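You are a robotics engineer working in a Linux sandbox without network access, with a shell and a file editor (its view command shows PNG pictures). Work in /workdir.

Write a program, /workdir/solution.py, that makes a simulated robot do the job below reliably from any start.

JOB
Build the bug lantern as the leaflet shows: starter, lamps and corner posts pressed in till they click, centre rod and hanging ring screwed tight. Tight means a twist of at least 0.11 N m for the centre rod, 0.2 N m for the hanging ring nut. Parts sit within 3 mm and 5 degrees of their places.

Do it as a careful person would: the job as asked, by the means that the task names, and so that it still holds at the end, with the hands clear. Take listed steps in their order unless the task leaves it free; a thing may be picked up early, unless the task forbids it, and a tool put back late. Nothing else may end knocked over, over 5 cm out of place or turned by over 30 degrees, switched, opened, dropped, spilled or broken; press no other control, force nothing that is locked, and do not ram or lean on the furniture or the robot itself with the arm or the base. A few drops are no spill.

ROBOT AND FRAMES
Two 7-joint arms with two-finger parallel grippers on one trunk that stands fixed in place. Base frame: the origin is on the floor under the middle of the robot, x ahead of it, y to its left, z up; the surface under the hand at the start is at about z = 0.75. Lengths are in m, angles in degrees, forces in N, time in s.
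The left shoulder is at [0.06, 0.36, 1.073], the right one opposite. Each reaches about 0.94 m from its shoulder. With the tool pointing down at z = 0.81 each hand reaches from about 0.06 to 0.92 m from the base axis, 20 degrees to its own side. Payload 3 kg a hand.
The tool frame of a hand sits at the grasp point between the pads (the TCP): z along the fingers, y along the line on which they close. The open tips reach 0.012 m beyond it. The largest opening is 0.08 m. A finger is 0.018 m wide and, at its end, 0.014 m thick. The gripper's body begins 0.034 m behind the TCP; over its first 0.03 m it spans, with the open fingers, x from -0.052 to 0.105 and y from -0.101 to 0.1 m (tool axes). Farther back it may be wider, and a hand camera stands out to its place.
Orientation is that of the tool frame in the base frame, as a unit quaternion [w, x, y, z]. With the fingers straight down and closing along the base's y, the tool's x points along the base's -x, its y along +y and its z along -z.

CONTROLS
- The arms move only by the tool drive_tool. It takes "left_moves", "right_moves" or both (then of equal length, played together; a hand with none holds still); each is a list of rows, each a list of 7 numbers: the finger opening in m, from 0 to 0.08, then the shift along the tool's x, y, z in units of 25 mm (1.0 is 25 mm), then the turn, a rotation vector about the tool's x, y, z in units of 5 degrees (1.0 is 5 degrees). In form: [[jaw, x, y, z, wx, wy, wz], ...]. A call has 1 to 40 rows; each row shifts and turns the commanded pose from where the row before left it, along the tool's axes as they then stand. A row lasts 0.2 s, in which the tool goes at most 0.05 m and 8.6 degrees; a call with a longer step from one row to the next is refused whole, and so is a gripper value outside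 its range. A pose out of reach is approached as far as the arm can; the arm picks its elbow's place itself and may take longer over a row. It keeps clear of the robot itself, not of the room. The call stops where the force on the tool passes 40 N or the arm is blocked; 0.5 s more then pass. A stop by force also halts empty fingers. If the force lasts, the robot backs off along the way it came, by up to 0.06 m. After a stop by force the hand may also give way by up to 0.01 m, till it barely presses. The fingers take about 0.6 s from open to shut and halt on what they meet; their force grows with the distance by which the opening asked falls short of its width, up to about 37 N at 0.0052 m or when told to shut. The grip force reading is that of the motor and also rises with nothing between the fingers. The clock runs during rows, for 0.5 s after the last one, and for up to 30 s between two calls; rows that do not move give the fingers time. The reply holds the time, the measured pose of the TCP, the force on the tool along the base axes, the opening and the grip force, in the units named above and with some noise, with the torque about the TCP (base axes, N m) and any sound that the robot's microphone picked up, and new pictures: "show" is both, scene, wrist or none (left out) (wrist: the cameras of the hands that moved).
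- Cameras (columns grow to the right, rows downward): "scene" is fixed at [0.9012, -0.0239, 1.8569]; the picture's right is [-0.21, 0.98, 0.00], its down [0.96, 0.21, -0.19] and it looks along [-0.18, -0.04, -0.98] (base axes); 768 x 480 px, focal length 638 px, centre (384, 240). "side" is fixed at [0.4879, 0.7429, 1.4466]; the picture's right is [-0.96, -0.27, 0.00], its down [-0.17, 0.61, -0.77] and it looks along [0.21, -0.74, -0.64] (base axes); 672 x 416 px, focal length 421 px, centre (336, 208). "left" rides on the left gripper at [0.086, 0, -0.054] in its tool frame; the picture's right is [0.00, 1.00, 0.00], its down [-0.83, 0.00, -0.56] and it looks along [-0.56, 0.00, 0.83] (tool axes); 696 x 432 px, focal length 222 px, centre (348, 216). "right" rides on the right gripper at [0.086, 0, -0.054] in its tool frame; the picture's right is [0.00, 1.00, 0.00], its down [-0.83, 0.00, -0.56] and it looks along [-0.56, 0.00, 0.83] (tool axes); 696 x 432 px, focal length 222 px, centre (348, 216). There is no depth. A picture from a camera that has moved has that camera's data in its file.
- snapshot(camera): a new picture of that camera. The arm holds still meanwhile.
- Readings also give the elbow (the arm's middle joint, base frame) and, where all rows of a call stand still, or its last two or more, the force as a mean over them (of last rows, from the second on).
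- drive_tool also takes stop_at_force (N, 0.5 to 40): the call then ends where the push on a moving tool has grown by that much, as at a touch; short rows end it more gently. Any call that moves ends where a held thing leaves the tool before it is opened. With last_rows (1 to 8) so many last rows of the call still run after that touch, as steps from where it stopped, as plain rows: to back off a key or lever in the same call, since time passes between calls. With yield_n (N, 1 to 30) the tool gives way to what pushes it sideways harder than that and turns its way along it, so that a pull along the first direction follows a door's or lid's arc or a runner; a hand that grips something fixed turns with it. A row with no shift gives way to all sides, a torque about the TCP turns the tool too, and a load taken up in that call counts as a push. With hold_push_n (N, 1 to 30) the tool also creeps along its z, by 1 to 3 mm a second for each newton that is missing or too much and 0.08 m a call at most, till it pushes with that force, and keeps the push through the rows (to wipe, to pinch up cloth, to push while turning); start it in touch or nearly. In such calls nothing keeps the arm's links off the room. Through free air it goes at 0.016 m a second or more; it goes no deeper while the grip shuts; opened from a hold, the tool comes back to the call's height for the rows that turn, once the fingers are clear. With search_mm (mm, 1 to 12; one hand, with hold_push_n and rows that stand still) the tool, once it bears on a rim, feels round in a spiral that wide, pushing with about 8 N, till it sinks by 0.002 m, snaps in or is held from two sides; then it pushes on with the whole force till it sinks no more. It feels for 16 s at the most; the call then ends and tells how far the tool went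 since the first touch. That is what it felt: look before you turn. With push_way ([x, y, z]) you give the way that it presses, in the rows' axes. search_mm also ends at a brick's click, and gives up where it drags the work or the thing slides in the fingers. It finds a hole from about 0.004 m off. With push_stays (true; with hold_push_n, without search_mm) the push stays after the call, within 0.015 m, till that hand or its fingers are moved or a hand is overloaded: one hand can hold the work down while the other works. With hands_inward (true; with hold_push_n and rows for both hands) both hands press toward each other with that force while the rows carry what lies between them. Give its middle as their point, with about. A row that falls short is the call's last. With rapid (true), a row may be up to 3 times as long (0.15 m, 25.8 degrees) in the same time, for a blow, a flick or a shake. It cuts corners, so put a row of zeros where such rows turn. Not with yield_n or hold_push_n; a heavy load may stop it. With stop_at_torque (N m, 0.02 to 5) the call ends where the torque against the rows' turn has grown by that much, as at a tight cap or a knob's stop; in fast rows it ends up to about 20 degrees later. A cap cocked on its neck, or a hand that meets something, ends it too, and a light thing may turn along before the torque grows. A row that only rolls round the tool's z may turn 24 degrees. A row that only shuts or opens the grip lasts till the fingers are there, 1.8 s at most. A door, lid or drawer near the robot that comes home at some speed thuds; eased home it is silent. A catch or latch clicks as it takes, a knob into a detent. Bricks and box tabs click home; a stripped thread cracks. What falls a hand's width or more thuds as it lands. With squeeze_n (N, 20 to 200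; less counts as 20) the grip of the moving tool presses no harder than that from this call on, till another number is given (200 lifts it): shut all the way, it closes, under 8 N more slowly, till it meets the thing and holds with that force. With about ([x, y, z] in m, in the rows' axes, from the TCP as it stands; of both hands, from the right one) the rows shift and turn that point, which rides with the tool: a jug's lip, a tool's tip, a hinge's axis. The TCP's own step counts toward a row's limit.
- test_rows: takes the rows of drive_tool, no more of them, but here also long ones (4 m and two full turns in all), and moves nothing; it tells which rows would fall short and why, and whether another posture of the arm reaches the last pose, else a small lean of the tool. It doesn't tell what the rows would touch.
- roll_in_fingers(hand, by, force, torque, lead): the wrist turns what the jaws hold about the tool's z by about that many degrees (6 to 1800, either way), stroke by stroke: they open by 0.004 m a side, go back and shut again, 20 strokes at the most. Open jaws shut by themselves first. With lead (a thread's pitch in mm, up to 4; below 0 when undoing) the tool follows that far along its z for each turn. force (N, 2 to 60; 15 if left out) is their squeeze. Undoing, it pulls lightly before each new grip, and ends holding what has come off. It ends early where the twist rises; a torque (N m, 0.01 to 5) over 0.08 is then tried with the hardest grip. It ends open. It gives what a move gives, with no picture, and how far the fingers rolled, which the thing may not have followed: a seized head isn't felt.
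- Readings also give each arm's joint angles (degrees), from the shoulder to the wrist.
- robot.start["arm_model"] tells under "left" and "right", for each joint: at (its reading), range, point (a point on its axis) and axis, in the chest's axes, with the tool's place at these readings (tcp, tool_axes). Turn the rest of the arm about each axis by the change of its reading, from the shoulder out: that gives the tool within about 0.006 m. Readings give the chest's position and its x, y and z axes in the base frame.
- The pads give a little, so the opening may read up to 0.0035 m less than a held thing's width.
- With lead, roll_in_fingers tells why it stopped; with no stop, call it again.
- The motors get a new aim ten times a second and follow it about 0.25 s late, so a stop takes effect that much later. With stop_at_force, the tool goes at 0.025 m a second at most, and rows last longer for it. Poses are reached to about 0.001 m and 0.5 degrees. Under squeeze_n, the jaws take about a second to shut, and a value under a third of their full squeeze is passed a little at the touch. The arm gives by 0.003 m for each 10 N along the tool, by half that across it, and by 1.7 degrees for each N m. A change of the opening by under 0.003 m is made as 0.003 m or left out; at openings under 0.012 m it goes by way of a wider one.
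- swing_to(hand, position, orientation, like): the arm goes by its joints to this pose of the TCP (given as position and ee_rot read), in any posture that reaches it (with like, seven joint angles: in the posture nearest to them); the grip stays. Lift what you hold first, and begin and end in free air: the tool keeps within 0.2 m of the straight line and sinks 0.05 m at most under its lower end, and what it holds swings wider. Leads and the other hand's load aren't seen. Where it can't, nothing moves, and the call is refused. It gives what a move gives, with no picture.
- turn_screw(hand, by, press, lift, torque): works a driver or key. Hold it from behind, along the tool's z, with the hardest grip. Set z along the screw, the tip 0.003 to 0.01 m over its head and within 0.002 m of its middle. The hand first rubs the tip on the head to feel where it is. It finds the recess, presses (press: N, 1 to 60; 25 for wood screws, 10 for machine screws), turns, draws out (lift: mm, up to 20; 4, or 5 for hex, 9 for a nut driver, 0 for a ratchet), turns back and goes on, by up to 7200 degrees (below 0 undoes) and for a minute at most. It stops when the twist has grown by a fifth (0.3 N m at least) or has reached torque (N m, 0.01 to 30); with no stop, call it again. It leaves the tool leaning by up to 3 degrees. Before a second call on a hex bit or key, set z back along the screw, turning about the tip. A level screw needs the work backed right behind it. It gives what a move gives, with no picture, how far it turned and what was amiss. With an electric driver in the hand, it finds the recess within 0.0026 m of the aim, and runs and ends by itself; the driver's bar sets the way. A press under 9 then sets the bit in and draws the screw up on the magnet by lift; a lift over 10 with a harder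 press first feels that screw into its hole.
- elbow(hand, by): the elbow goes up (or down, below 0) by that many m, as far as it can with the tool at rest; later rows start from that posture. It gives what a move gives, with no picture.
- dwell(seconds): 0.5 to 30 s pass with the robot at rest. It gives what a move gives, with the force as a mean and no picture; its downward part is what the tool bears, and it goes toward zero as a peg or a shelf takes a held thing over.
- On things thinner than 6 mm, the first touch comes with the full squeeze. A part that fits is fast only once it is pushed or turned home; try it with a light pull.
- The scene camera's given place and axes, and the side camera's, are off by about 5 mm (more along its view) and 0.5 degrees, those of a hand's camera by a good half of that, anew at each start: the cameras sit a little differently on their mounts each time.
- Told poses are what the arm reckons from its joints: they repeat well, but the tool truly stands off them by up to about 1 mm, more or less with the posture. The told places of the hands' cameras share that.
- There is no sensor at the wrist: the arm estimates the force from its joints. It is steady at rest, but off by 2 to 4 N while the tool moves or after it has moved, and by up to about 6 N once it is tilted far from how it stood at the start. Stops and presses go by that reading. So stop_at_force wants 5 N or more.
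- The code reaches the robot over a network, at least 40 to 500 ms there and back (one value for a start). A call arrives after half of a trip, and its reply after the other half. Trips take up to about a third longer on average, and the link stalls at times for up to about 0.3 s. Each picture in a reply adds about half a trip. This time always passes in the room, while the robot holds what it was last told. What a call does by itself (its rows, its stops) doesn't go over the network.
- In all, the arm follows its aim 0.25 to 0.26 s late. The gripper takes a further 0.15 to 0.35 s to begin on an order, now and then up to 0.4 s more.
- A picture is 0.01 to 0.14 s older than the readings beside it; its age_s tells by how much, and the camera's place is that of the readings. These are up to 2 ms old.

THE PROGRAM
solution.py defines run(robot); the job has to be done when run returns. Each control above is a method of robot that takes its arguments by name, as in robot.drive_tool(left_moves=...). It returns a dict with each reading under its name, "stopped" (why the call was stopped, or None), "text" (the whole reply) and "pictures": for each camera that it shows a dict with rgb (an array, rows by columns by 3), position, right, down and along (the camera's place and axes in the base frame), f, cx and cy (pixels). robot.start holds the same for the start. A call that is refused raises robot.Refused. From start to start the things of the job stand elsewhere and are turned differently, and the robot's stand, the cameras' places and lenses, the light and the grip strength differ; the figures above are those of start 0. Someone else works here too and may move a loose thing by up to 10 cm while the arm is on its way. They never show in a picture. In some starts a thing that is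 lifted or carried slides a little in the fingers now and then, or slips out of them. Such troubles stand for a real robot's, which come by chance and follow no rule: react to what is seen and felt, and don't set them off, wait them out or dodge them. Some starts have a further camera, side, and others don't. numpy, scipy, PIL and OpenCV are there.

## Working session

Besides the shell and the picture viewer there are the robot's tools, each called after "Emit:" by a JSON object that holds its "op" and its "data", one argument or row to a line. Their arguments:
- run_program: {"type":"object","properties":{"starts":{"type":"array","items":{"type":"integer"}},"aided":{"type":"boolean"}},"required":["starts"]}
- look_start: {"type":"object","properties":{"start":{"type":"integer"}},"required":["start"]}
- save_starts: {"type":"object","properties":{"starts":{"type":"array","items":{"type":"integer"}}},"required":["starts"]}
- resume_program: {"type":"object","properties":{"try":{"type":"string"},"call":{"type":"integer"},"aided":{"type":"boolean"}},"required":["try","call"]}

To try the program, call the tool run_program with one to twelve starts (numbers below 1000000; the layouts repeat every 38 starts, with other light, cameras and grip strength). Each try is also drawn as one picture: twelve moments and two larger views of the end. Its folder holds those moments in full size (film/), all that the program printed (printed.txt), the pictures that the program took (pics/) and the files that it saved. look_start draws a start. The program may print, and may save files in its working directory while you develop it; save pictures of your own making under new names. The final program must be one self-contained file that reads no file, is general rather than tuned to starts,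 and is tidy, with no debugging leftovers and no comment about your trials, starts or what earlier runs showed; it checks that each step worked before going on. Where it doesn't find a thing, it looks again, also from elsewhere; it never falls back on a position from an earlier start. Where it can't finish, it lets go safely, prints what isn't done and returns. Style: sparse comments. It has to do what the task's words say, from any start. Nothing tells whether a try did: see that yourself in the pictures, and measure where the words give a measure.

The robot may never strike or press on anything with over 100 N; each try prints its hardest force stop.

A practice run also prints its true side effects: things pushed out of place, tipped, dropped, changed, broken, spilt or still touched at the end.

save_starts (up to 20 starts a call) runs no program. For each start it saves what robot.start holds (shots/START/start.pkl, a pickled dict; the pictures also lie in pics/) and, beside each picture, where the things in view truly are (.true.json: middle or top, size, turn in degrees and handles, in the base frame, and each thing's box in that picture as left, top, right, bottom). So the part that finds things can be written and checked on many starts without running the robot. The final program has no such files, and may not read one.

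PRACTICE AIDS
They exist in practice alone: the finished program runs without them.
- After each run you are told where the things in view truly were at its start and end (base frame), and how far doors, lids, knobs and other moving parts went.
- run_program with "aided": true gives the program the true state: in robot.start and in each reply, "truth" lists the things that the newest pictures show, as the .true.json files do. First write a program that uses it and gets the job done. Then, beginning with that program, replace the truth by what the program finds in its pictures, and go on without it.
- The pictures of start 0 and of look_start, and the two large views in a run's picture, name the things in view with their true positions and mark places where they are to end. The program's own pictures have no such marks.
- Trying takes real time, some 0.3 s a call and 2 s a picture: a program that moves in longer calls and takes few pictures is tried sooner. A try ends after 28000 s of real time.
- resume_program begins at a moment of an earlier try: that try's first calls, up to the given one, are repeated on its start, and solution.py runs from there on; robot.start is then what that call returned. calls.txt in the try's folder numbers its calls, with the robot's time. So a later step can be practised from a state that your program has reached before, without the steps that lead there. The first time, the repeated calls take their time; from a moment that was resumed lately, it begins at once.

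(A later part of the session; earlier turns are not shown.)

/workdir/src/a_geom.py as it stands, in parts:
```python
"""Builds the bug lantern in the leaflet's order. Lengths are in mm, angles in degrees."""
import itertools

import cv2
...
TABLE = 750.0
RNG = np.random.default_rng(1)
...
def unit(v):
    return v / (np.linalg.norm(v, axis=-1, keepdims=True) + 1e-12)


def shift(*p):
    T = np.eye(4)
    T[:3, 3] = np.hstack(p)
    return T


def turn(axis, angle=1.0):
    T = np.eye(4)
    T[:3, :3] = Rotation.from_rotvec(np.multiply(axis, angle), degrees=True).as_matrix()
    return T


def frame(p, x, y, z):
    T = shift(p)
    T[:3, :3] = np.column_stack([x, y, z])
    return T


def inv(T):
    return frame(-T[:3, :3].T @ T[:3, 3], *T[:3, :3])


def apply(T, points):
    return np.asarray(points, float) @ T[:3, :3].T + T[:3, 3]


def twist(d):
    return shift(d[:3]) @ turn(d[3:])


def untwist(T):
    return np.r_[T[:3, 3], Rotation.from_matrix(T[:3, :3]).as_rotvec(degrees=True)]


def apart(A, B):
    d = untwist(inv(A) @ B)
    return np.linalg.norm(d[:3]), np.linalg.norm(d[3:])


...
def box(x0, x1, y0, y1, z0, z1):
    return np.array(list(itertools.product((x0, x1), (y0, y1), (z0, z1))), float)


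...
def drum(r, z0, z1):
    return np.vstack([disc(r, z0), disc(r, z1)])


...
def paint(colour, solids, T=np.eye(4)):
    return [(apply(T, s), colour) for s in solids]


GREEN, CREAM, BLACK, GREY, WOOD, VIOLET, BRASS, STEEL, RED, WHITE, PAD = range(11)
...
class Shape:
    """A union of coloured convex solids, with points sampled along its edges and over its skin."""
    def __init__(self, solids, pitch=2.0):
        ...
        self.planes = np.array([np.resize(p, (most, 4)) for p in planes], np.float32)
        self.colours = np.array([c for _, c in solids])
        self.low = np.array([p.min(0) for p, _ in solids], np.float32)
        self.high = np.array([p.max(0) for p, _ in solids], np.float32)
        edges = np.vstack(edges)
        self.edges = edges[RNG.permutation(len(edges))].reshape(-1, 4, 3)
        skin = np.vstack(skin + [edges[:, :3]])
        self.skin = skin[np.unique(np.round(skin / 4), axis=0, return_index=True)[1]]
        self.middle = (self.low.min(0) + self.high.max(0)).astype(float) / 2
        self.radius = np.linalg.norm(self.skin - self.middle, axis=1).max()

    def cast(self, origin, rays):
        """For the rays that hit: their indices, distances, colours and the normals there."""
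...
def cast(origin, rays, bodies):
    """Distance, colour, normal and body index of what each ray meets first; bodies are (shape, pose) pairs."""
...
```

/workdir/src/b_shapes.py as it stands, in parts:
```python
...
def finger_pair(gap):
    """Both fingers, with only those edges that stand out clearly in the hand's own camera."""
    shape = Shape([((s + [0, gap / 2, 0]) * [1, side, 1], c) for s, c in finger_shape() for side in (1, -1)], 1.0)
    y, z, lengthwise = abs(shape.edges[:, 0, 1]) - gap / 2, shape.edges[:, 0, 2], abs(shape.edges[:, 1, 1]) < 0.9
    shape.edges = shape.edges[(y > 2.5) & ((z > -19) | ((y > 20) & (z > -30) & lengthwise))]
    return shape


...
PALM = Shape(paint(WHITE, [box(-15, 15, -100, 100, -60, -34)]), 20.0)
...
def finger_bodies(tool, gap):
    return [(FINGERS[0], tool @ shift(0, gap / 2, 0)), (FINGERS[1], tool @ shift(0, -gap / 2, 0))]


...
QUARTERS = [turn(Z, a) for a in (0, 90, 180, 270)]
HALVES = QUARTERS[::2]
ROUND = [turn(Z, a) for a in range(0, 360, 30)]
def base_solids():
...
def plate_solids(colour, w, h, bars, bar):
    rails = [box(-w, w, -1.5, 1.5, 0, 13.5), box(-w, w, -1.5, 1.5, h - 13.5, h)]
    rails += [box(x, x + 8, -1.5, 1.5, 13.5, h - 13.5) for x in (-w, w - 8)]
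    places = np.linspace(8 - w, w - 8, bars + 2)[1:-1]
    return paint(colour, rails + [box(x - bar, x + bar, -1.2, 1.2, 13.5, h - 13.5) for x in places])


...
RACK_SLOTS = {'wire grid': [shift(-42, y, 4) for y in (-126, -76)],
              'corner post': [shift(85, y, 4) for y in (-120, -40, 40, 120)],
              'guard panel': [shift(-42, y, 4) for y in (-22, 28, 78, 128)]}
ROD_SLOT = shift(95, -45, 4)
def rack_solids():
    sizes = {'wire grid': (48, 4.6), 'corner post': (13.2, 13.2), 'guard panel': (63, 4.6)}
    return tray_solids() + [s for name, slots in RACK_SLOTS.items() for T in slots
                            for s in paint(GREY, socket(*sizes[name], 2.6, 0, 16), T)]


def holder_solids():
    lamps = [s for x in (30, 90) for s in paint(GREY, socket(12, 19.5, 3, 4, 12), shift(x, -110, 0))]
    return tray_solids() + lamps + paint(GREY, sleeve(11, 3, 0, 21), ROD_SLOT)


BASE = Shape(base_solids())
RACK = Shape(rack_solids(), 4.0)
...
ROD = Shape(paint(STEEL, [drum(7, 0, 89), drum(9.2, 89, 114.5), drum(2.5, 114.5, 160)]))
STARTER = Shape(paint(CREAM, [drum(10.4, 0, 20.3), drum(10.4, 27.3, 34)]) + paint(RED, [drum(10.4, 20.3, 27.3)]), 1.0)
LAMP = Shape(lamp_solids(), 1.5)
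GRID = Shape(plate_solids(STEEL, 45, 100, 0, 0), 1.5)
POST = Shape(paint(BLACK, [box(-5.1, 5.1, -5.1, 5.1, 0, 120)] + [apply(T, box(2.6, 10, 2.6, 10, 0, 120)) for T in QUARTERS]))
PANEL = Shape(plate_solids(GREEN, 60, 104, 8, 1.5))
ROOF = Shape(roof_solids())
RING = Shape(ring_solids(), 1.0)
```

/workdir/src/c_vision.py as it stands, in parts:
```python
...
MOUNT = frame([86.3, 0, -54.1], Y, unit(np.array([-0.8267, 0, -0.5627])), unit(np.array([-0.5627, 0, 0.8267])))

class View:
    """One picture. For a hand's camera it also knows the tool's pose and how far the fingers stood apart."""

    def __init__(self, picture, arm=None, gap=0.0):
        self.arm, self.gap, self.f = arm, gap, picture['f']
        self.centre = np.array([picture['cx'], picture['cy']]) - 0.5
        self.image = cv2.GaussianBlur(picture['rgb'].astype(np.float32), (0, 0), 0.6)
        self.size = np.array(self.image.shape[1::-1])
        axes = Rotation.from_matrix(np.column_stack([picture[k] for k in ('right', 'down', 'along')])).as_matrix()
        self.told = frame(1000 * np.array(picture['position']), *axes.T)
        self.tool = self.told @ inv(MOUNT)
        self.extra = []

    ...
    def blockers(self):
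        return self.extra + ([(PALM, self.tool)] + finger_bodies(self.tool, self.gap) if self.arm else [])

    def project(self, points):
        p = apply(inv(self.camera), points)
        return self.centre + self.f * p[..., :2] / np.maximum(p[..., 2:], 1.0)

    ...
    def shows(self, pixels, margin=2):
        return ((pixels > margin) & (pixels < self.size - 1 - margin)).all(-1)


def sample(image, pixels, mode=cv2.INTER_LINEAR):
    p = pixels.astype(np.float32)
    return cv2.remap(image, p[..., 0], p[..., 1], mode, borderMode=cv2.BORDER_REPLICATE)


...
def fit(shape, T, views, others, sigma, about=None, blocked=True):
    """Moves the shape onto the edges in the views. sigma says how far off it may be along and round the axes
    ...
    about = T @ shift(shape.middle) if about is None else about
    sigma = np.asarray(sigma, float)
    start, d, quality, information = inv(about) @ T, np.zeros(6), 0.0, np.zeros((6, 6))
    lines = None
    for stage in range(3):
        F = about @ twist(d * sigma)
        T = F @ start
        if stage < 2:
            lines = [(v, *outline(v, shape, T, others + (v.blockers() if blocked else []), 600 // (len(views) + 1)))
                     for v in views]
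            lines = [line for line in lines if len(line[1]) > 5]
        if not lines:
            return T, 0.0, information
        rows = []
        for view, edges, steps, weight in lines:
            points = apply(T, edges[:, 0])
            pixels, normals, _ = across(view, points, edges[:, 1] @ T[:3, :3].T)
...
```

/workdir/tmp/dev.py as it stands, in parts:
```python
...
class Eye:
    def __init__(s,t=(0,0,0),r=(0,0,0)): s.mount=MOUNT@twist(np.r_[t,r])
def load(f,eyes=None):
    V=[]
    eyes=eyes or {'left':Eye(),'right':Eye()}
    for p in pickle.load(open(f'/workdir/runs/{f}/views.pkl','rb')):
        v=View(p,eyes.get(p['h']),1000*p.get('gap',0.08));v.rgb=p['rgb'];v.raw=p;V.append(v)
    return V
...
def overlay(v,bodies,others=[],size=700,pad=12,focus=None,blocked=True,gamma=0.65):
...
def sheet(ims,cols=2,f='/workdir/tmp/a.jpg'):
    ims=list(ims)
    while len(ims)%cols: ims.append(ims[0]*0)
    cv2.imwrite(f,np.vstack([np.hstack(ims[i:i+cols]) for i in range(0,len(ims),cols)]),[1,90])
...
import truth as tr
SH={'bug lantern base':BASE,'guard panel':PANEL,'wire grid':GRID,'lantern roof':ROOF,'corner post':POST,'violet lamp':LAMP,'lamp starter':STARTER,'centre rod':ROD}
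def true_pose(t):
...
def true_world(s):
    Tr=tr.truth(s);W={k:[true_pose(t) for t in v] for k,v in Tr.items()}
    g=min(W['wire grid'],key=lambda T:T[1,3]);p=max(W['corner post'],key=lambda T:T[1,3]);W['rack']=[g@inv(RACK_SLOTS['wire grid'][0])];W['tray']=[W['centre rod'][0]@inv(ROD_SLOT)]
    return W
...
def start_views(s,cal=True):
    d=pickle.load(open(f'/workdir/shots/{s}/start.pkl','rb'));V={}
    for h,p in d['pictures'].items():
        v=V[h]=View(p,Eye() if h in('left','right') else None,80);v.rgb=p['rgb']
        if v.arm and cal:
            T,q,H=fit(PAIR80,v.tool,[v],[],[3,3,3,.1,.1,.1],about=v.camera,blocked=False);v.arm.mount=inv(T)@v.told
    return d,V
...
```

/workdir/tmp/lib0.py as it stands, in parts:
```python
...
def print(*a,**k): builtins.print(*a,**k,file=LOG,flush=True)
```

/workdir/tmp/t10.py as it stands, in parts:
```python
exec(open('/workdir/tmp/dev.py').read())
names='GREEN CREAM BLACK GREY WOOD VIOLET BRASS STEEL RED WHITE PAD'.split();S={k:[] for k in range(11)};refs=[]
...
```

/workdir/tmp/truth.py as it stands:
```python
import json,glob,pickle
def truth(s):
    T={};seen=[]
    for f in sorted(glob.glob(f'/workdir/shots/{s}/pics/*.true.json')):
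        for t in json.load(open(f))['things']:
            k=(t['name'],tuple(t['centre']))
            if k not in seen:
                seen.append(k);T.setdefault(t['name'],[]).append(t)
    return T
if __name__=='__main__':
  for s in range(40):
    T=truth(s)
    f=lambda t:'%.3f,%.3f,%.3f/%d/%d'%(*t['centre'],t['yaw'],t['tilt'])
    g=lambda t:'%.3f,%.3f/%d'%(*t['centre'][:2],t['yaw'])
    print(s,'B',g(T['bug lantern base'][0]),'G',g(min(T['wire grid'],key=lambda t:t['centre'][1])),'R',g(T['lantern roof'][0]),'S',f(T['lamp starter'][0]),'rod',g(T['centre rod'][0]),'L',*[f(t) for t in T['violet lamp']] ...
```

```bash
cd /workdir; python3 - <<'E'
s=open('/workdir/src/a_geom.py').read()
s=s.replace("        self.middle = (self.low","""        inner = [(p + 0.3 * (s.mean(0) - p), c) for s, c in solids for p in RNG.dirichlet(np.full(len(s), 0.5 / len(s)), 60) @ s]
        self.inside, self.inside_colours = np.array([p for p, _ in inner]), np.array([c for _, c in inner])
        self.middle = (self.low""") if False else s
open('/workdir/src/a_geom.py','w').write(s)
s=open('/workdir/src/c_vision.py').read()
s=s.replace('''class View:
''','''# Brightness, redness and blueness of each material against the table's wood (logarithms), with their spreads.
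TINTS = {GREEN: (-0.6, -0.62, 0.12, 0.4, 0.12, 0.17), BLACK: (-1.2, -0.22, 0.33, 0.3, 0.1, 0.15),
         GREY: (0.1, -0.19, 0.29, 0.33, 0.06, 0.1), WOOD: (0.0, -0.01, 0.03, 0.35, 0.06, 0.11),
         VIOLET: (0.0, -0.08, 0.82, 0.35, 0.09, 0.17), BRASS: (-0.1, 0.0, -0.6, 0.45, 0.12, 0.24),
         RED: (-0.6, 0.5, 0.22, 0.4, 0.2, 0.18)}
TINT_OF = np.array([list(TINTS).index({CREAM: GREY, STEEL: GREY, WHITE: GREY, PAD: BLACK}.get(c, c)) for c in range(11)])


class Camera:
    def __init__(self):
        self.mount, self.wood = MOUNT, None


class View:
''')
a=s.index("    def __init__(self, picture, arm=None");b=s.index("    def project(")
s=s[:a]+'''    def __init__(self, picture, source, gap=None):
        self.source, self.gap, self.f = source, gap, picture['f']
        self.centre = np.array([picture['cx'], picture['cy']]) - 0.5
        self.image = cv2.GaussianBlur(picture['rgb'].astype(np.float32), (0, 0), 0.6)
        self.size = np.array(self.image.shape[1::-1])
        axes = Rotation.from_matrix(np.column_stack([picture[k] for k in ('right', 'down', 'along')])).as_matrix()
        self.tool = frame(1000 * np.array(picture['position']), *axes.T) @ inv(MOUNT)
        self.blockers = [] if gap is None else [(PALM, self.tool)] + finger_bodies(self.tool, gap)
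        if source.wood is None:
            pixels = self.project(np.column_stack([RNG.uniform([600, -500], [900, 500], (4000, 2)), np.full(4000, TABLE)]))
            colours = np.log(sample(self.image, pixels[self.shows(pixels)][None])[0] + 8)
            order = np.argsort(colours[:, 2] - colours[:, 0])
            source.wood = np.median(colours[order[:len(order) // 3]], axis=0)

    @property
    def camera(self):
        return self.tool @ self.source.mount

    @functools.cached_property
    def tints(self):
        """For each pixel, how likely it shows each material."""
        r, g, b = np.moveaxis(np.log(self.image + 8) - self.source.wood, 2, 0).astype(np.float32)
        traits = (r + g + b) / 3, r - g, b - g
        odds = np.array([(1 + sum(((traits[k] - t[k]) / t[k + 3]) ** 2 for k in range(3)) / 6) ** -4.5 for t in TINTS.values()])
        return odds / (odds.sum(0) + 1e-3)

    @functools.cached_property
    def open_area(self):
        pixels = np.stack(np.meshgrid(*[np.arange(1.5, n, 4) for n in self.size]), -1)
        owner = cast(self.camera[:3, 3], self.rays(pixels.reshape(-1, 2)), self.blockers)[3]
        free = cv2.erode((owner < 0).reshape(pixels.shape[:2]).astype(np.float32), np.ones((3, 3)))
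        return cv2.resize(free, tuple(self.size))

'''+s[b:]
s=s.replace("v.blockers()","v.blockers").replace("def sample(image, pixels, mode=cv2.INTER_LINEAR):","def sample(image, pixels, mode=cv2.INTER_LINEAR):")
s+='''

def colour_match(shape, T, views, others):
    """How well the pictures' colours agree with the shape where it should show."""
    points = apply(T, shape.skin[RNG.integers(len(shape.skin), size=300)] * 0.9 + 0.1 * shape.middle)
    tints, odds = [], []
    for view in views:
        pixels = view.project(points)
        pixels = pixels[view.shows(pixels)]
        _, colour, _, owner = cast(view.camera[:3, 3], view.rays(pixels), [(shape, T)] + others + view.blockers)
        column, row = np.rint(pixels[owner == 0]).astype(int).T
        tints += list(TINT_OF[colour[owner == 0]])
        odds += list(view.tints[TINT_OF[colour[owner == 0]], row, column])
    tints, odds = np.array(tints), np.array(odds)
    return np.average(odds, weights=np.bincount(tints)[tints] ** -0.5) if len(odds) > 15 else 0.0


def marks(shape, T):
    """Points in the shape with their tints, and points round it, as rows of x, y, z, tint and weight."""
    low, high = apply(T, shape.skin).min(0), apply(T, shape.skin).max(0)
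    aims = apply(T, shape.skin[RNG.integers(len(shape.skin), size=900)] * 0.93 + 0.07 * shape.middle)
    eye = (low + high) / 2 + [-60, 0, 300]
    rays = unit(aims - eye)
    depth, colour, _, owner = cast(eye, rays, [(shape, T)])
    points, tints = (eye + rays * depth[:, None])[owner == 0], TINT_OF[colour[owner == 0]]
    share = np.bincount(tints)[tints] ** -0.6
    pick = RNG.choice(len(points), 48, p=share / share.sum())
    rows = np.column_stack([points[pick], tints[pick], np.full(48, 1 / 48)])
    flat = apply(T, shape.skin)[:, :2]
    rim = cv2.convexHull(flat.astype(np.float32))[:, 0].astype(float)
    rim = np.vstack([rim, rim[:1]])
    length = np.r_[0, np.cumsum(np.linalg.norm(np.diff(rim, axis=0), axis=1))]
    rim = np.column_stack([np.interp(np.linspace(0, length[-1], 24, endpoint=False), length, c) for c in rim.T])
    rim += 9 * unit(np.roll(rim, -1, 0) - np.roll(rim, 1, 0))[:, ::-1] * [1, -1]
    main = np.bincount(tints[pick]).argmax()
    return np.vstack([rows, np.column_stack([rim, np.full((24, 3), [min(high[2], 10), main, -0.5 / 24])])])


def seeds(shape, rests, views, region, count):
    """The poses on the table within the region (x0, x1, y0, y1) whose colours suit the shape best."""
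    cell, pad = 2.5, int(shape.radius / 2.5) + 8
    xs, ys = (np.arange(a - pad * cell, b + pad * cell, cell) for a, b in (region[:2], region[2:]))
    size = len(xs) - 2 * pad, len(ys) - 2 * pad

    @functools.cache
    def level(z):
        pixels = [v.project(np.stack(np.broadcast_arrays(xs[:, None], ys, TABLE + 2 + z), -1)) for v in views]
        return [(v, p, v.shows(p) * sample(v.open_area, p)) for v, p in zip(views, pixels)]

    @functools.cache
    def chart(z, tint):
        odds = sum(seen * sample(v.tints[tint], p) for v, p, seen in level(z))
        return cv2.GaussianBlur((odds + 0.02) / (sum(seen for _, _, seen in level(z)) + 0.15), (0, 0), 0.8)

    found = []
    for rest in rests:
        rows = marks(shape, rest)
        for yaw in np.linspace(0, 360, 4 * int(shape.radius / 10 + 3), endpoint=False):
            score = np.zeros(size, np.float32)
            cells = np.rint(apply(turn(Z, yaw), rows[:, :3])[:, :2] / cell).astype(int) + pad
            for (i, j), (_, _, z, tint, weight) in zip(cells, rows):
                score += weight * chart(5 * round(z / 5), int(tint))[i:i + size[0], j:j + size[1]]
            tops = np.argwhere(score == cv2.dilate(score, np.ones((9, 9))))
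            tops = tops[np.argsort(-score[tuple(tops.T)])[:4]]
            found += [(score[i, j], shift(xs[i + pad], ys[j + pad], TABLE + 2) @ turn(Z, yaw) @ rest) for i, j in tops]
    found.sort(key=lambda f: -f[0])
    return [T for score, T in found if score > 0.55 * found[0][0]][:60 * count]


def alike(kind, A, B, distance, angle):
    if np.linalg.norm(apply(A, kind.shape.middle) - apply(B, kind.shape.middle)) > distance:
        return False
    return max(np.trace((A @ S)[:3, :3].T @ B[:3, :3]) for S in kind.turns) > 1 + 2 * np.cos(np.radians(angle))


def settle(kind, T, views, others, sigma):
    """Fits a resting thing; sigma is its doubt sideways, in height, in tilt and in yaw. Returns pose and credit."""
    side, height, tilt, yaw = sigma
    about = shift(apply(T, kind.shape.middle))
    T, quality, _ = fit(kind.shape, T, views, others, [side, side, height, tilt, tilt, yaw], about)
    return T, quality / kind.quality * min(1.0, 0.25 + colour_match(kind.shape, T, views, others))


def search(kind, views, region, others, taken=(), count=8):
    """The likeliest pose of a thing of this kind in the region, away from the poses already taken."""
    tried, best = [], (None, 0.0)
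    for T in seeds(kind.shape, kind.rests, views, region, count):
        if any(alike(kind, T, S, 18, 180) for S in taken) or any(alike(kind, T, S, 14, 20) for S in tried):
            continue
        tried.append(T)
        T, _ = settle(kind, T, views, others, (3, 1.5, 1, 250 / kind.shape.radius))
        T, credit = settle(kind, T, views, others, (1.5, 1, 60 / kind.shape.radius, 120 / kind.shape.radius))
        if credit > best[1] and not any(alike(kind, T, S, 12, 180) for S in taken):
            best = T, credit
        if len(tried) == count:
            break
    return best


def calibrate(views, base, others):
    """Finds how a hand's camera sits on its mount, from the fingers and the base in its pictures."""
    source, terms = views[0].source, []

    def term(view, T, information, about, doubt):
        spread = np.linalg.inv(information + 1e-3 * np.eye(6)) + np.diag(np.square(doubt))
        return view.tool, inv(view.camera) @ about, inv(T) @ about, np.linalg.cholesky(np.linalg.inv(spread)).T

    for view in views:
        pair, T = finger_pair(view.gap), view.tool @ source.mount @ inv(MOUNT)
        T = view.tool
        for sigma in ([3, 3, 3, 0.1, 0.1, 0.1], [1, 1, 1, 0.2, 0.2, 0.2]):
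            T, quality, information = fit(pair, T, [view], [], sigma, view.tool, blocked=False)
        if quality > 0.6:
            terms.append((False, term(view, T, information, T, [0.4, 0.1, 0.4, 0.05, 0.3, 0.05])))
    for last in (False, True):
        def misses(d):
            mount, B = MOUNT @ twist(d[:6]), base @ twist(np.r_[d[6:9], 0, 0, d[9]])
            rows = [W @ untwist(inv(tool @ mount @ seen) @ (B if on_base else tool) @ local)
                    for on_base, (tool, seen, local, W) in terms]
            return np.concatenate(rows + [d[:6] / [3, 3, 3, 0.3, 0.3, 0.3], d[6:] / [9, 9, 1, 9]])

        d = least_squares(misses, np.zeros(10), loss='soft_l1').x
        source.mount = MOUNT @ twist(d[:6])
        if last:
            return base @ twist(np.r_[d[6:9], 0, 0, d[9]])
        for view in views:
            about = base @ shift(0, 0, 35)
            T, quality, information = fit(BASE, base, [view], others, [1.5, 1.5, 1, 0.25, 0.25, 0.7], about)
            if quality > 0.35:
                terms.append((True, term(view, T, information, T @ shift(0, 0, 35), [0.5, 0.5, 0.5, 0.1, 0.1, 0.1])))
'''
s=s.replace("pair, T = finger_pair(view.gap), view.tool @ source.mount @ inv(MOUNT)\n        T = view.tool\n","pair, T = finger_pair(view.gap), view.tool\n")
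open('/workdir/src/c_vision.py','w').write(s)
s=open('/workdir/src/a_geom.py').read()
s=s.replace("import itertools\n","import functools\nimport itertools\nfrom dataclasses import dataclass, field\n")
open('/workdir/src/a_geom.py','w').write(s)
s=open('/workdir/src/b_shapes.py').read()
s+='''LOADED_RACK = Shape(rack_solids() + [(apply(T, s), c) for name, solids in (('corner post', POST_SOLIDS), ('guard panel', PANEL_SOLIDS))
                                     for T in RACK_SLOTS[name] for s, c in solids], 4.0)
LOADED_TRAY = Shape(holder_solids() + [(apply(ROD_SLOT, s), c) for s, c in ROD_SOLIDS], 3.0)


def resting(shape, *turns):
    """The poses in which the shape rests on the origin after each of these turns."""
    poses = [T @ shift(-shape.middle) for T in turns]
    return [shift(0, 0, -apply(T, shape.skin)[:, 2].min()) @ T for T in poses]


@dataclass(eq=False)
class Kind:
    name: str
    shape: Shape
    turns: list
    rests: list
    quality: float = 0.6


UP, FLAT, ON_EDGE = np.eye(4), turn(Y, 90), turn(X, 90)
FLIP = shift(0, 0, 120) @ turn(X, 180)
KINDS = {k.name: k for k in [
    Kind('base', BASE, [UP], [UP]),
    Kind('rack', LOADED_RACK, [UP], [UP]),
    Kind('tray', LOADED_TRAY, [UP], [UP]),
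    Kind('centre rod', ROD, ROUND, resting(ROD, UP, turn(Y, 88.6))),
    Kind('starter', STARTER, ROUND, resting(STARTER, UP, FLAT)),
    Kind('lamp', LAMP, HALVES, resting(LAMP, UP, turn(Y, 92), turn(X, 91.6))),
    Kind('wire grid', GRID, HALVES, resting(GRID, UP, ON_EDGE)),
    Kind('corner post', POST, QUARTERS + [T @ FLIP for T in QUARTERS], resting(POST, UP, FLAT)),
    Kind('guard panel', PANEL, HALVES, resting(PANEL, UP, ON_EDGE)),
    Kind('roof', ROOF, QUARTERS, [UP]),
    Kind('hanging ring', RING, HALVES, resting(RING, UP, *[FLAT @ turn(Z, a) for a in (0, 35, 90, -35)])),
]}
'''
s=s.replace("BASE = Shape(base_solids())","""ROD_SOLIDS = paint(STEEL, [drum(7, 0, 89), drum(9.2, 89, 114.5), drum(2.5, 114.5, 160)])
POST_SOLIDS = paint(BLACK, [box(-5.1, 5.1, -5.1, 5.1, 0, 120)] + [apply(T, box(2.6, 10, 2.6, 10, 0, 120)) for T in QUARTERS])
PANEL_SOLIDS = plate_solids(GREEN, 60, 104, 8, 1.5)
BASE = Shape(base_solids())""")
import re
s=re.sub(r"\nROD = .*","\nROD = Shape(ROD_SOLIDS)",s);s=re.sub(r"\nPOST = .*","\nPOST = Shape(POST_SOLIDS)",s);s=re.sub(r"\nPANEL = .*","\nPANEL = Shape(PANEL_SOLIDS)",s)
open('/workdir/src/b_shapes.py','w').write(s)
s=open('/workdir/tmp/dev.py').read()
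s=s.replace("def __init__(s,t=(0,0,0),r=(0,0,0)): s.mount=MOUNT@twist(np.r_[t,r])","def __init__(s,t=(0,0,0),r=(0,0,0)): s.mount=MOUNT@twist(np.r_[t,r]);s.wood=None")
s=s.replace("View(p,eyes.get(p['h']),1000*p.get('gap',0.08))","View(p,eyes.get(p['h']) or Eye(),1000*p['gap'] if 'gap' in p else None)").replace("v.blockers()","v.blockers")
s=s.replace("View(p,Eye() if h in('left','right') else None,80)","View(p,Eye(),80 if h in('left','right') else None)").replace("if v.arm and cal","if v.gap and cal").replace("v.arm.mount=inv(T)@v.told","v.source.mount=inv(T)@v.camera")
open('/workdir/tmp/dev.py','w').write(s)
E
sed -i 's/v.blockers()/v.blockers/' tmp/dims.py
cat > tmp/t11.py <<'E'
exec(open('/workdir/tmp/dev.py').read())
N={'base':'bug lantern base','rack':'rack','tray':'tray','roof':'lantern roof','starter':'lamp starter','lamp':'violet lamp'}
ims=[]
for s in map(int,sys.argv[2:]):
    d,V=start_views(s);W=true_world(s);vs=[V['left'],V['right']];found=[];out='%2d'%s;t0=time.time();lamps=[]
    for n in ('base','rack','tray','roof','starter','lamp','lamp','hanging ring'):
        k=KINDS[n];T,c=search(k,vs,(560,990,-560,480),found,lamps if n=='lamp' else ())
        if n=='lamp': lamps.append(T)
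        if n in N:
            e=min((np.linalg.norm(apply(T,k.shape.middle)-apply(S,k.shape.middle)),min(apart(T@Q,S)[1] for Q in k.turns) if n!='starter' else 0) for S in W[N[n]])
            out+=' %s %.2f %4.1f/%3.0f%s'%(n[:4],c,*e,'!!' if e[0]>5 or e[1]>8 else '  ')
        else:
            out+=' ring %.2f %s'%(c,T[:3,3].round());ims.append(cv2.putText(overlay(V['right'],[(RING,T)],size=230,focus=apply(T,RING.skin)),str(s),(5,25),0,.8,(0,255,255),2));pickle.dump(T,open(f'tmp/ring{s}.pkl','wb'))
        found.append((k.shape,T))
    print(out,'%.0fs'%(time.time()-t0),flush=True)
sheet(ims,6,sys.argv[1])
E
export OMP_NUM_THREADS=1 OPENBLAS_NUM_THREADS=1; (python3 tmp/t11.py tmp/a.jpg 0 1 2 3 4 5 > tmp/o1.txt 2>&1 &  python3 tmp/t11.py tmp/b.jpg 19 21 26 28 29 36 > tmp/o2.txt 2>&1; wait); cat tmp/o1.txt tmp/o2.txt
```

```text
 0 base 0.98  2.6/  1   rack 0.97  1.8/  0   tray 0.97 558.4/180!! roof 1.00  1.5/  1   star 0.41 206.6/  0!! lamp 1.05  2.8/  2   lamp 0.92  2.8/  1   ring 0.66 [672. -39. 770.] 28s
 1 base 1.03  2.4/  1   rack 0.97  1.7/  0   tray 0.81  3.1/  1   roof 1.51  2.8/  1   star 0.24 550.0/  0!! lamp 1.29  3.8/  1   lamp 1.29  2.0/  2   ring 0.74 [ 799. -107.  765.] 27s
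 2 base 1.06  0.8/  1   rack 1.03  0.6/  0   tray 0.71  1.6/  1   roof 1.11  1.6/  0   star 0.43 275.9/  0!! lamp 1.23  4.9/  3   lamp 1.17 10.0/  2!! ring 0.70 [ 626. -298.  752.] 28s
 3 base 1.07  2.9/  1   rack 0.94  2.4/  1   tray 0.64 539.4/  1!! roof 1.15  5.1/  1!! star 0.26 171.0/  0!! lamp 1.19  4.0/  2   lamp 0.29 254.6/104!! ring 0.80 [612.  13. 766.] 29s
 4 base 1.07  2.0/179!! rack 1.05  2.3/  0   tray 0.69  1.4/  1   roof 1.29  2.7/  1   star 0.44 162.9/  0!! lamp 1.33  6.6/  1!! lamp 1.15  3.0/  1   ring 1.01 [680.   4. 766.] 26s
 5 base 0.97  5.5/  2!! rack 0.87  3.1/  0   tray 0.75  4.3/  1   roof 1.01  7.1/  1!! star 0.50 99.0/  0!! lamp 1.10  6.2/  7!! lamp 0.84 12.9/  4!! ring 1.03 [653. 195. 768.] 25s
19 base 1.08  2.6/  1   rack 1.01  3.9/  1   tray 0.76 554.9/179!! roof 1.10  5.1/  1!! star 0.40 264.0/  0!! lamp 1.05  3.6/  3   lamp 0.28 39.1/ 93!! ring 0.92 [ 654. -359.  754.] 29s
21 base 1.21  3.2/  1   rack 1.09  3.4/  1   tray 0.79  4.2/  0   roof 1.22  1.6/  1   star 0.63 228.4/  0!! lamp 1.36  6.5/  2!! lamp 1.26  3.5/  2   ring 0.78 [ 849. -290.  761.] 29s
26 base 1.16  3.8/  1   rack 0.62 17.7/  3!! tray 1.10 562.7/179!! roof 1.11  3.6/  1   star 0.30 54.2/  0!! lamp 1.24  7.9/  3!! lamp 0.75 13.9/  5!! ring 0.93 [ 622. -344.  763.] 28s
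28 base 1.17  2.4/  0   rack 1.15  4.5/  0   tray 0.78 569.2/180!! roof 1.29  4.3/  1   star 0.32 447.6/  0!! lamp 0.80 63.8/ 94!! lamp 1.06  2.7/  4   ring 1.23 [ 789. -352.  763.] 29s
29 base 1.08  1.7/179!! rack 1.03  2.8/  1   tray 0.84  2.4/  1   roof 1.29  1.7/  1   star 0.35 159.7/  0!! lamp 1.33  2.1/  1   lamp 1.33  2.2/  2   ring 0.68 [734. 106. 763.] 27s
36 base 1.18  4.0/  0   rack 0.72 12.1/  2!! tray 0.83  3.3/  1   roof 1.33  5.2/  0!! star 0.43 388.7/  0!! lamp 1.04 16.6/  8!! lamp 0.86  9.7/  6!! ring 0.97 [643. -12. 765.] 26s
```

```bash
cd /workdir; ls; ls src tmp runs; wc -l src/*; cat src/a_geom.py
```

```text
pics
runs
shots
solution.py
src
start0
tmp
runs:
003_start3
004_start3
005_start3
006_start3
007_start3
007_start7
009_start117
009_start193
009_start231
009_start3
009_start41
009_start79

src:
a_geom.py
b_shapes.py
c_vision.py

tmp:
a.jpg
a.png
b.jpg
ba.py
c.py
dev.py
dims.py
geo.py
kin.py
lib0.py
m0.jpg
m12.jpg
m24.jpg
m36.jpg
mont.py
o1.txt
o2.txt
ring0.pkl
ring1.pkl
ring19.pkl
ring2.pkl
ring21.pkl
ring26.pkl
ring28.pkl
ring29.pkl
ring3.pkl
ring36.pkl
ring4.pkl
ring5.pkl
show.py
t1.py
t10.py
t11.py
t2.py
t3.py
t4.py
t5.py
t6.py
t7.py
t8.py
t9.py
truth.py
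  188 src/a_geom.py
  147 src/b_shapes.py
  311 src/c_vision.py
  646 total
"""Builds the bug lantern in the leaflet's order. Lengths are in mm, angles in degrees."""
import functools
import itertools
from dataclasses import dataclass, field

import cv2
import numpy as np
from scipy.optimize import least_squares
from scipy.spatial import ConvexHull
from scipy.spatial.transform import Rotation

X, Y, Z = np.eye(3)
TABLE = 750.0
RNG = np.random.default_rng(1)


# ---------------------------------------------------------------- geometry

def unit(v):
    return v / (np.linalg.norm(v, axis=-1, keepdims=True) + 1e-12)


def shift(*p):
    T = np.eye(4)
    T[:3, 3] = np.hstack(p)
    return T


def turn(axis, angle=1.0):
    T = np.eye(4)
    T[:3, :3] = Rotation.from_rotvec(np.multiply(axis, angle), degrees=True).as_matrix()
    return T


def frame(p, x, y, z):
    T = shift(p)
    T[:3, :3] = np.column_stack([x, y, z])
    return T


def inv(T):
    return frame(-T[:3, :3].T @ T[:3, 3], *T[:3, :3])


def apply(T, points):
    return np.asarray(points, float) @ T[:3, :3].T + T[:3, 3]


def twist(d):
    return shift(d[:3]) @ turn(d[3:])


def untwist(T):
    return np.r_[T[:3, 3], Rotation.from_matrix(T[:3, :3]).as_rotvec(degrees=True)]


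def apart(A, B):
    d = untwist(inv(A) @ B)
    return np.linalg.norm(d[:3]), np.linalg.norm(d[3:])


def yaw_of(T):
    return np.degrees(np.arctan2(T[1, 0], T[0, 0]))


def wrap(angle, period=360):
    return (angle + period / 2) % period - period / 2


def box(x0, x1, y0, y1, z0, z1):
    return np.array(list(itertools.product((x0, x1), (y0, y1), (z0, z1))), float)


def disc(r, z, sides=16):
    a = np.arange(sides) * 2 * np.pi / sides
    r = r * 2 / (1 + np.cos(np.pi / sides))
    return np.column_stack([r * np.cos(a), r * np.sin(a), np.full(sides, float(z))])


def drum(r, z0, z1):
    return np.vstack([disc(r, z0), disc(r, z1)])


def rounded(w, d, r, z):
    a = np.radians([0, 30, 60, 90])
    arc = np.column_stack([w - r + r * np.cos(a), d - r + r * np.sin(a), np.full(4, float(z))])
    return np.vstack([arc, arc[::-1] * [-1, 1, 1], arc * [-1, -1, 1], arc[::-1] * [1, -1, 1]])


def oblong(w, d, z):
    return np.array([[w, d, z], [-w, d, z], [-w, -d, z], [w, -d, z]], float)


def walls(*outlines):
    """The convex pieces of a closed wall whose cross-section runs through the given outlines."""
    rings = np.array(outlines)
    return [np.vstack([rings[:, i - 1], rings[:, i]]) for i in range(rings.shape[1])]


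def chamfered(wall, z0, z1):
    return (0, z0), (0, z1), (0.25 * wall, z1), (wall, z1 - wall), (wall, z0)


def socket(w, d, wall, z0, z1):
    return walls(*[oblong(w - inset, d - inset, z) for inset, z in chamfered(wall, z0, z1)])


def sleeve(r, wall, z0, z1):
    return walls(*[disc(r - inset, z, 12) for inset, z in chamfered(wall, z0, z1)])


def paint(colour, solids, T=np.eye(4)):
    return [(apply(T, s), colour) for s in solids]


GREEN, CREAM, BLACK, GREY, WOOD, VIOLET, BRASS, STEEL, RED, WHITE, PAD = range(11)
COLOURS = np.array([(40, 68, 40), (195, 175, 145), (32, 30, 30), (155, 140, 122), (160, 112, 68), (120, 88, 145),
                    (185, 125, 35), (135, 122, 105), (160, 35, 30), (175, 165, 150), (55, 48, 48)], float)


class Shape:
    """A union of coloured convex solids, with points sampled along its edges and over its skin."""

    def __init__(self, solids, pitch=2.0):
        planes, edges, skin = [], [], []
        for points, _ in solids:
            hull = ConvexHull(points)
            faces = np.unique(np.round(hull.equations, 3) + 0.0, axis=0)
            planes.append(faces)
            for i, corners in enumerate(hull.simplices):
                for k, j in enumerate(hull.neighbors[i]):
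                    n1, n2 = hull.equations[i, :3], hull.equations[j, :3]
                    if j > i and n1 @ n2 < 0.995:
                        a, b = points[np.delete(corners, k)]
                        n = max(1, round(np.linalg.norm(b - a) / pitch))
                        along = a + np.outer((np.arange(n) + 0.5) / n, b - a)
                        edges.append(np.hstack([along, np.tile(np.r_[unit(b - a), n1, n2], (n, 1))]))
            low, high = points.min(0), points.max(0)
            lattice = np.stack(np.meshgrid(*[np.linspace(a, b, int((b - a) / 7) + 2) for a, b in zip(low, high)]), -1)
            lattice = lattice.reshape(-1, 3)
            height = lattice @ faces[:, :3].T + faces[:, 3]
            lattice -= height.max(1, keepdims=True) * faces[height.argmax(1), :3]
            on = (abs(height.max(1)) < 4) & ((lattice @ faces[:, :3].T + faces[:, 3]).max(1) < 0.2)
            skin += [points, lattice[on]]
        most = max(map(len, planes))
        self.planes = np.array([np.resize(p, (most, 4)) for p in planes], np.float32)
        self.colours = np.array([c for _, c in solids])
        self.low = np.array([p.min(0) for p, _ in solids], np.float32)
        self.high = np.array([p.max(0) for p, _ in solids], np.float32)
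        edges = np.vstack(edges)
        self.edges = edges[RNG.permutation(len(edges))].reshape(-1, 4, 3)
        skin = np.vstack(skin + [edges[:, :3]])
        self.skin = skin[np.unique(np.round(skin / 4), axis=0, return_index=True)[1]]
        self.middle = (self.low.min(0) + self.high.max(0)).astype(float) / 2
        self.radius = np.linalg.norm(self.skin - self.middle, axis=1).max()

    def cast(self, origin, rays):
        """For the rays that hit: their indices, distances, colours and the normals there."""
        origin, rays = origin.astype(np.float32), rays.astype(np.float32)
        to = self.middle - origin
        near = np.flatnonzero((rays @ to) ** 2 > to @ to - self.radius ** 2 - 1)
        slope = 1 / (rays[near] + 1e-9)
        enter, leave = np.zeros((1, 1), np.float32), np.full((1, 1), 1e5, np.float32)
        for k in range(3):
            a, b = (np.outer(slope[:, k], bound[:, k] - origin[k]) for bound in (self.low, self.high))
            enter, leave = np.maximum(enter, np.minimum(a, b)), np.minimum(leave, np.maximum(a, b))
        r, s = np.nonzero(enter <= leave)
        r = near[r]
        rate = np.einsum('nkj,nj->nk', self.planes[s, :, :3], rays[r]) + 1e-9
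        t = -(self.planes[:, :, :3] @ origin + self.planes[:, :, 3])[s] / rate
        face = np.where(rate < 0, t, -1e9).argmax(1)
        enter = t[np.arange(len(r)), face]
        hit = np.flatnonzero((enter < np.where(rate > 0, t, 1e9).min(1)) & (enter > 0))
        hit = hit[np.argsort(enter[hit])]
        hit = hit[np.unique(r[hit], return_index=True)[1]]
        return r[hit], enter[hit], self.colours[s[hit]], self.planes[s[hit], face[hit], :3]


def cast(origin, rays, bodies):
    """Distance, colour, normal and body index of what each ray meets first; bodies are (shape, pose) pairs."""
    depth = np.where(rays[:, 2] < -0.05, (TABLE - 0.5 - origin[2]) / np.minimum(rays[:, 2], -0.05), 1e4)
    colour, normal, owner = np.full(len(rays), WOOD), np.tile(Z, (len(rays), 1)), np.full(len(rays), -1)
    for k, (shape, T) in enumerate(bodies):
        i, t, c, n = shape.cast(apply(inv(T), origin), rays @ T[:3, :3])
        first = (t < depth[i]) | (owner[i] < 0)
        i = i[first]
        depth[i], colour[i], normal[i], owner[i] = t[first], c[first], n[first] @ T[:3, :3].T, k
    return depth, colour, normal, owner
```

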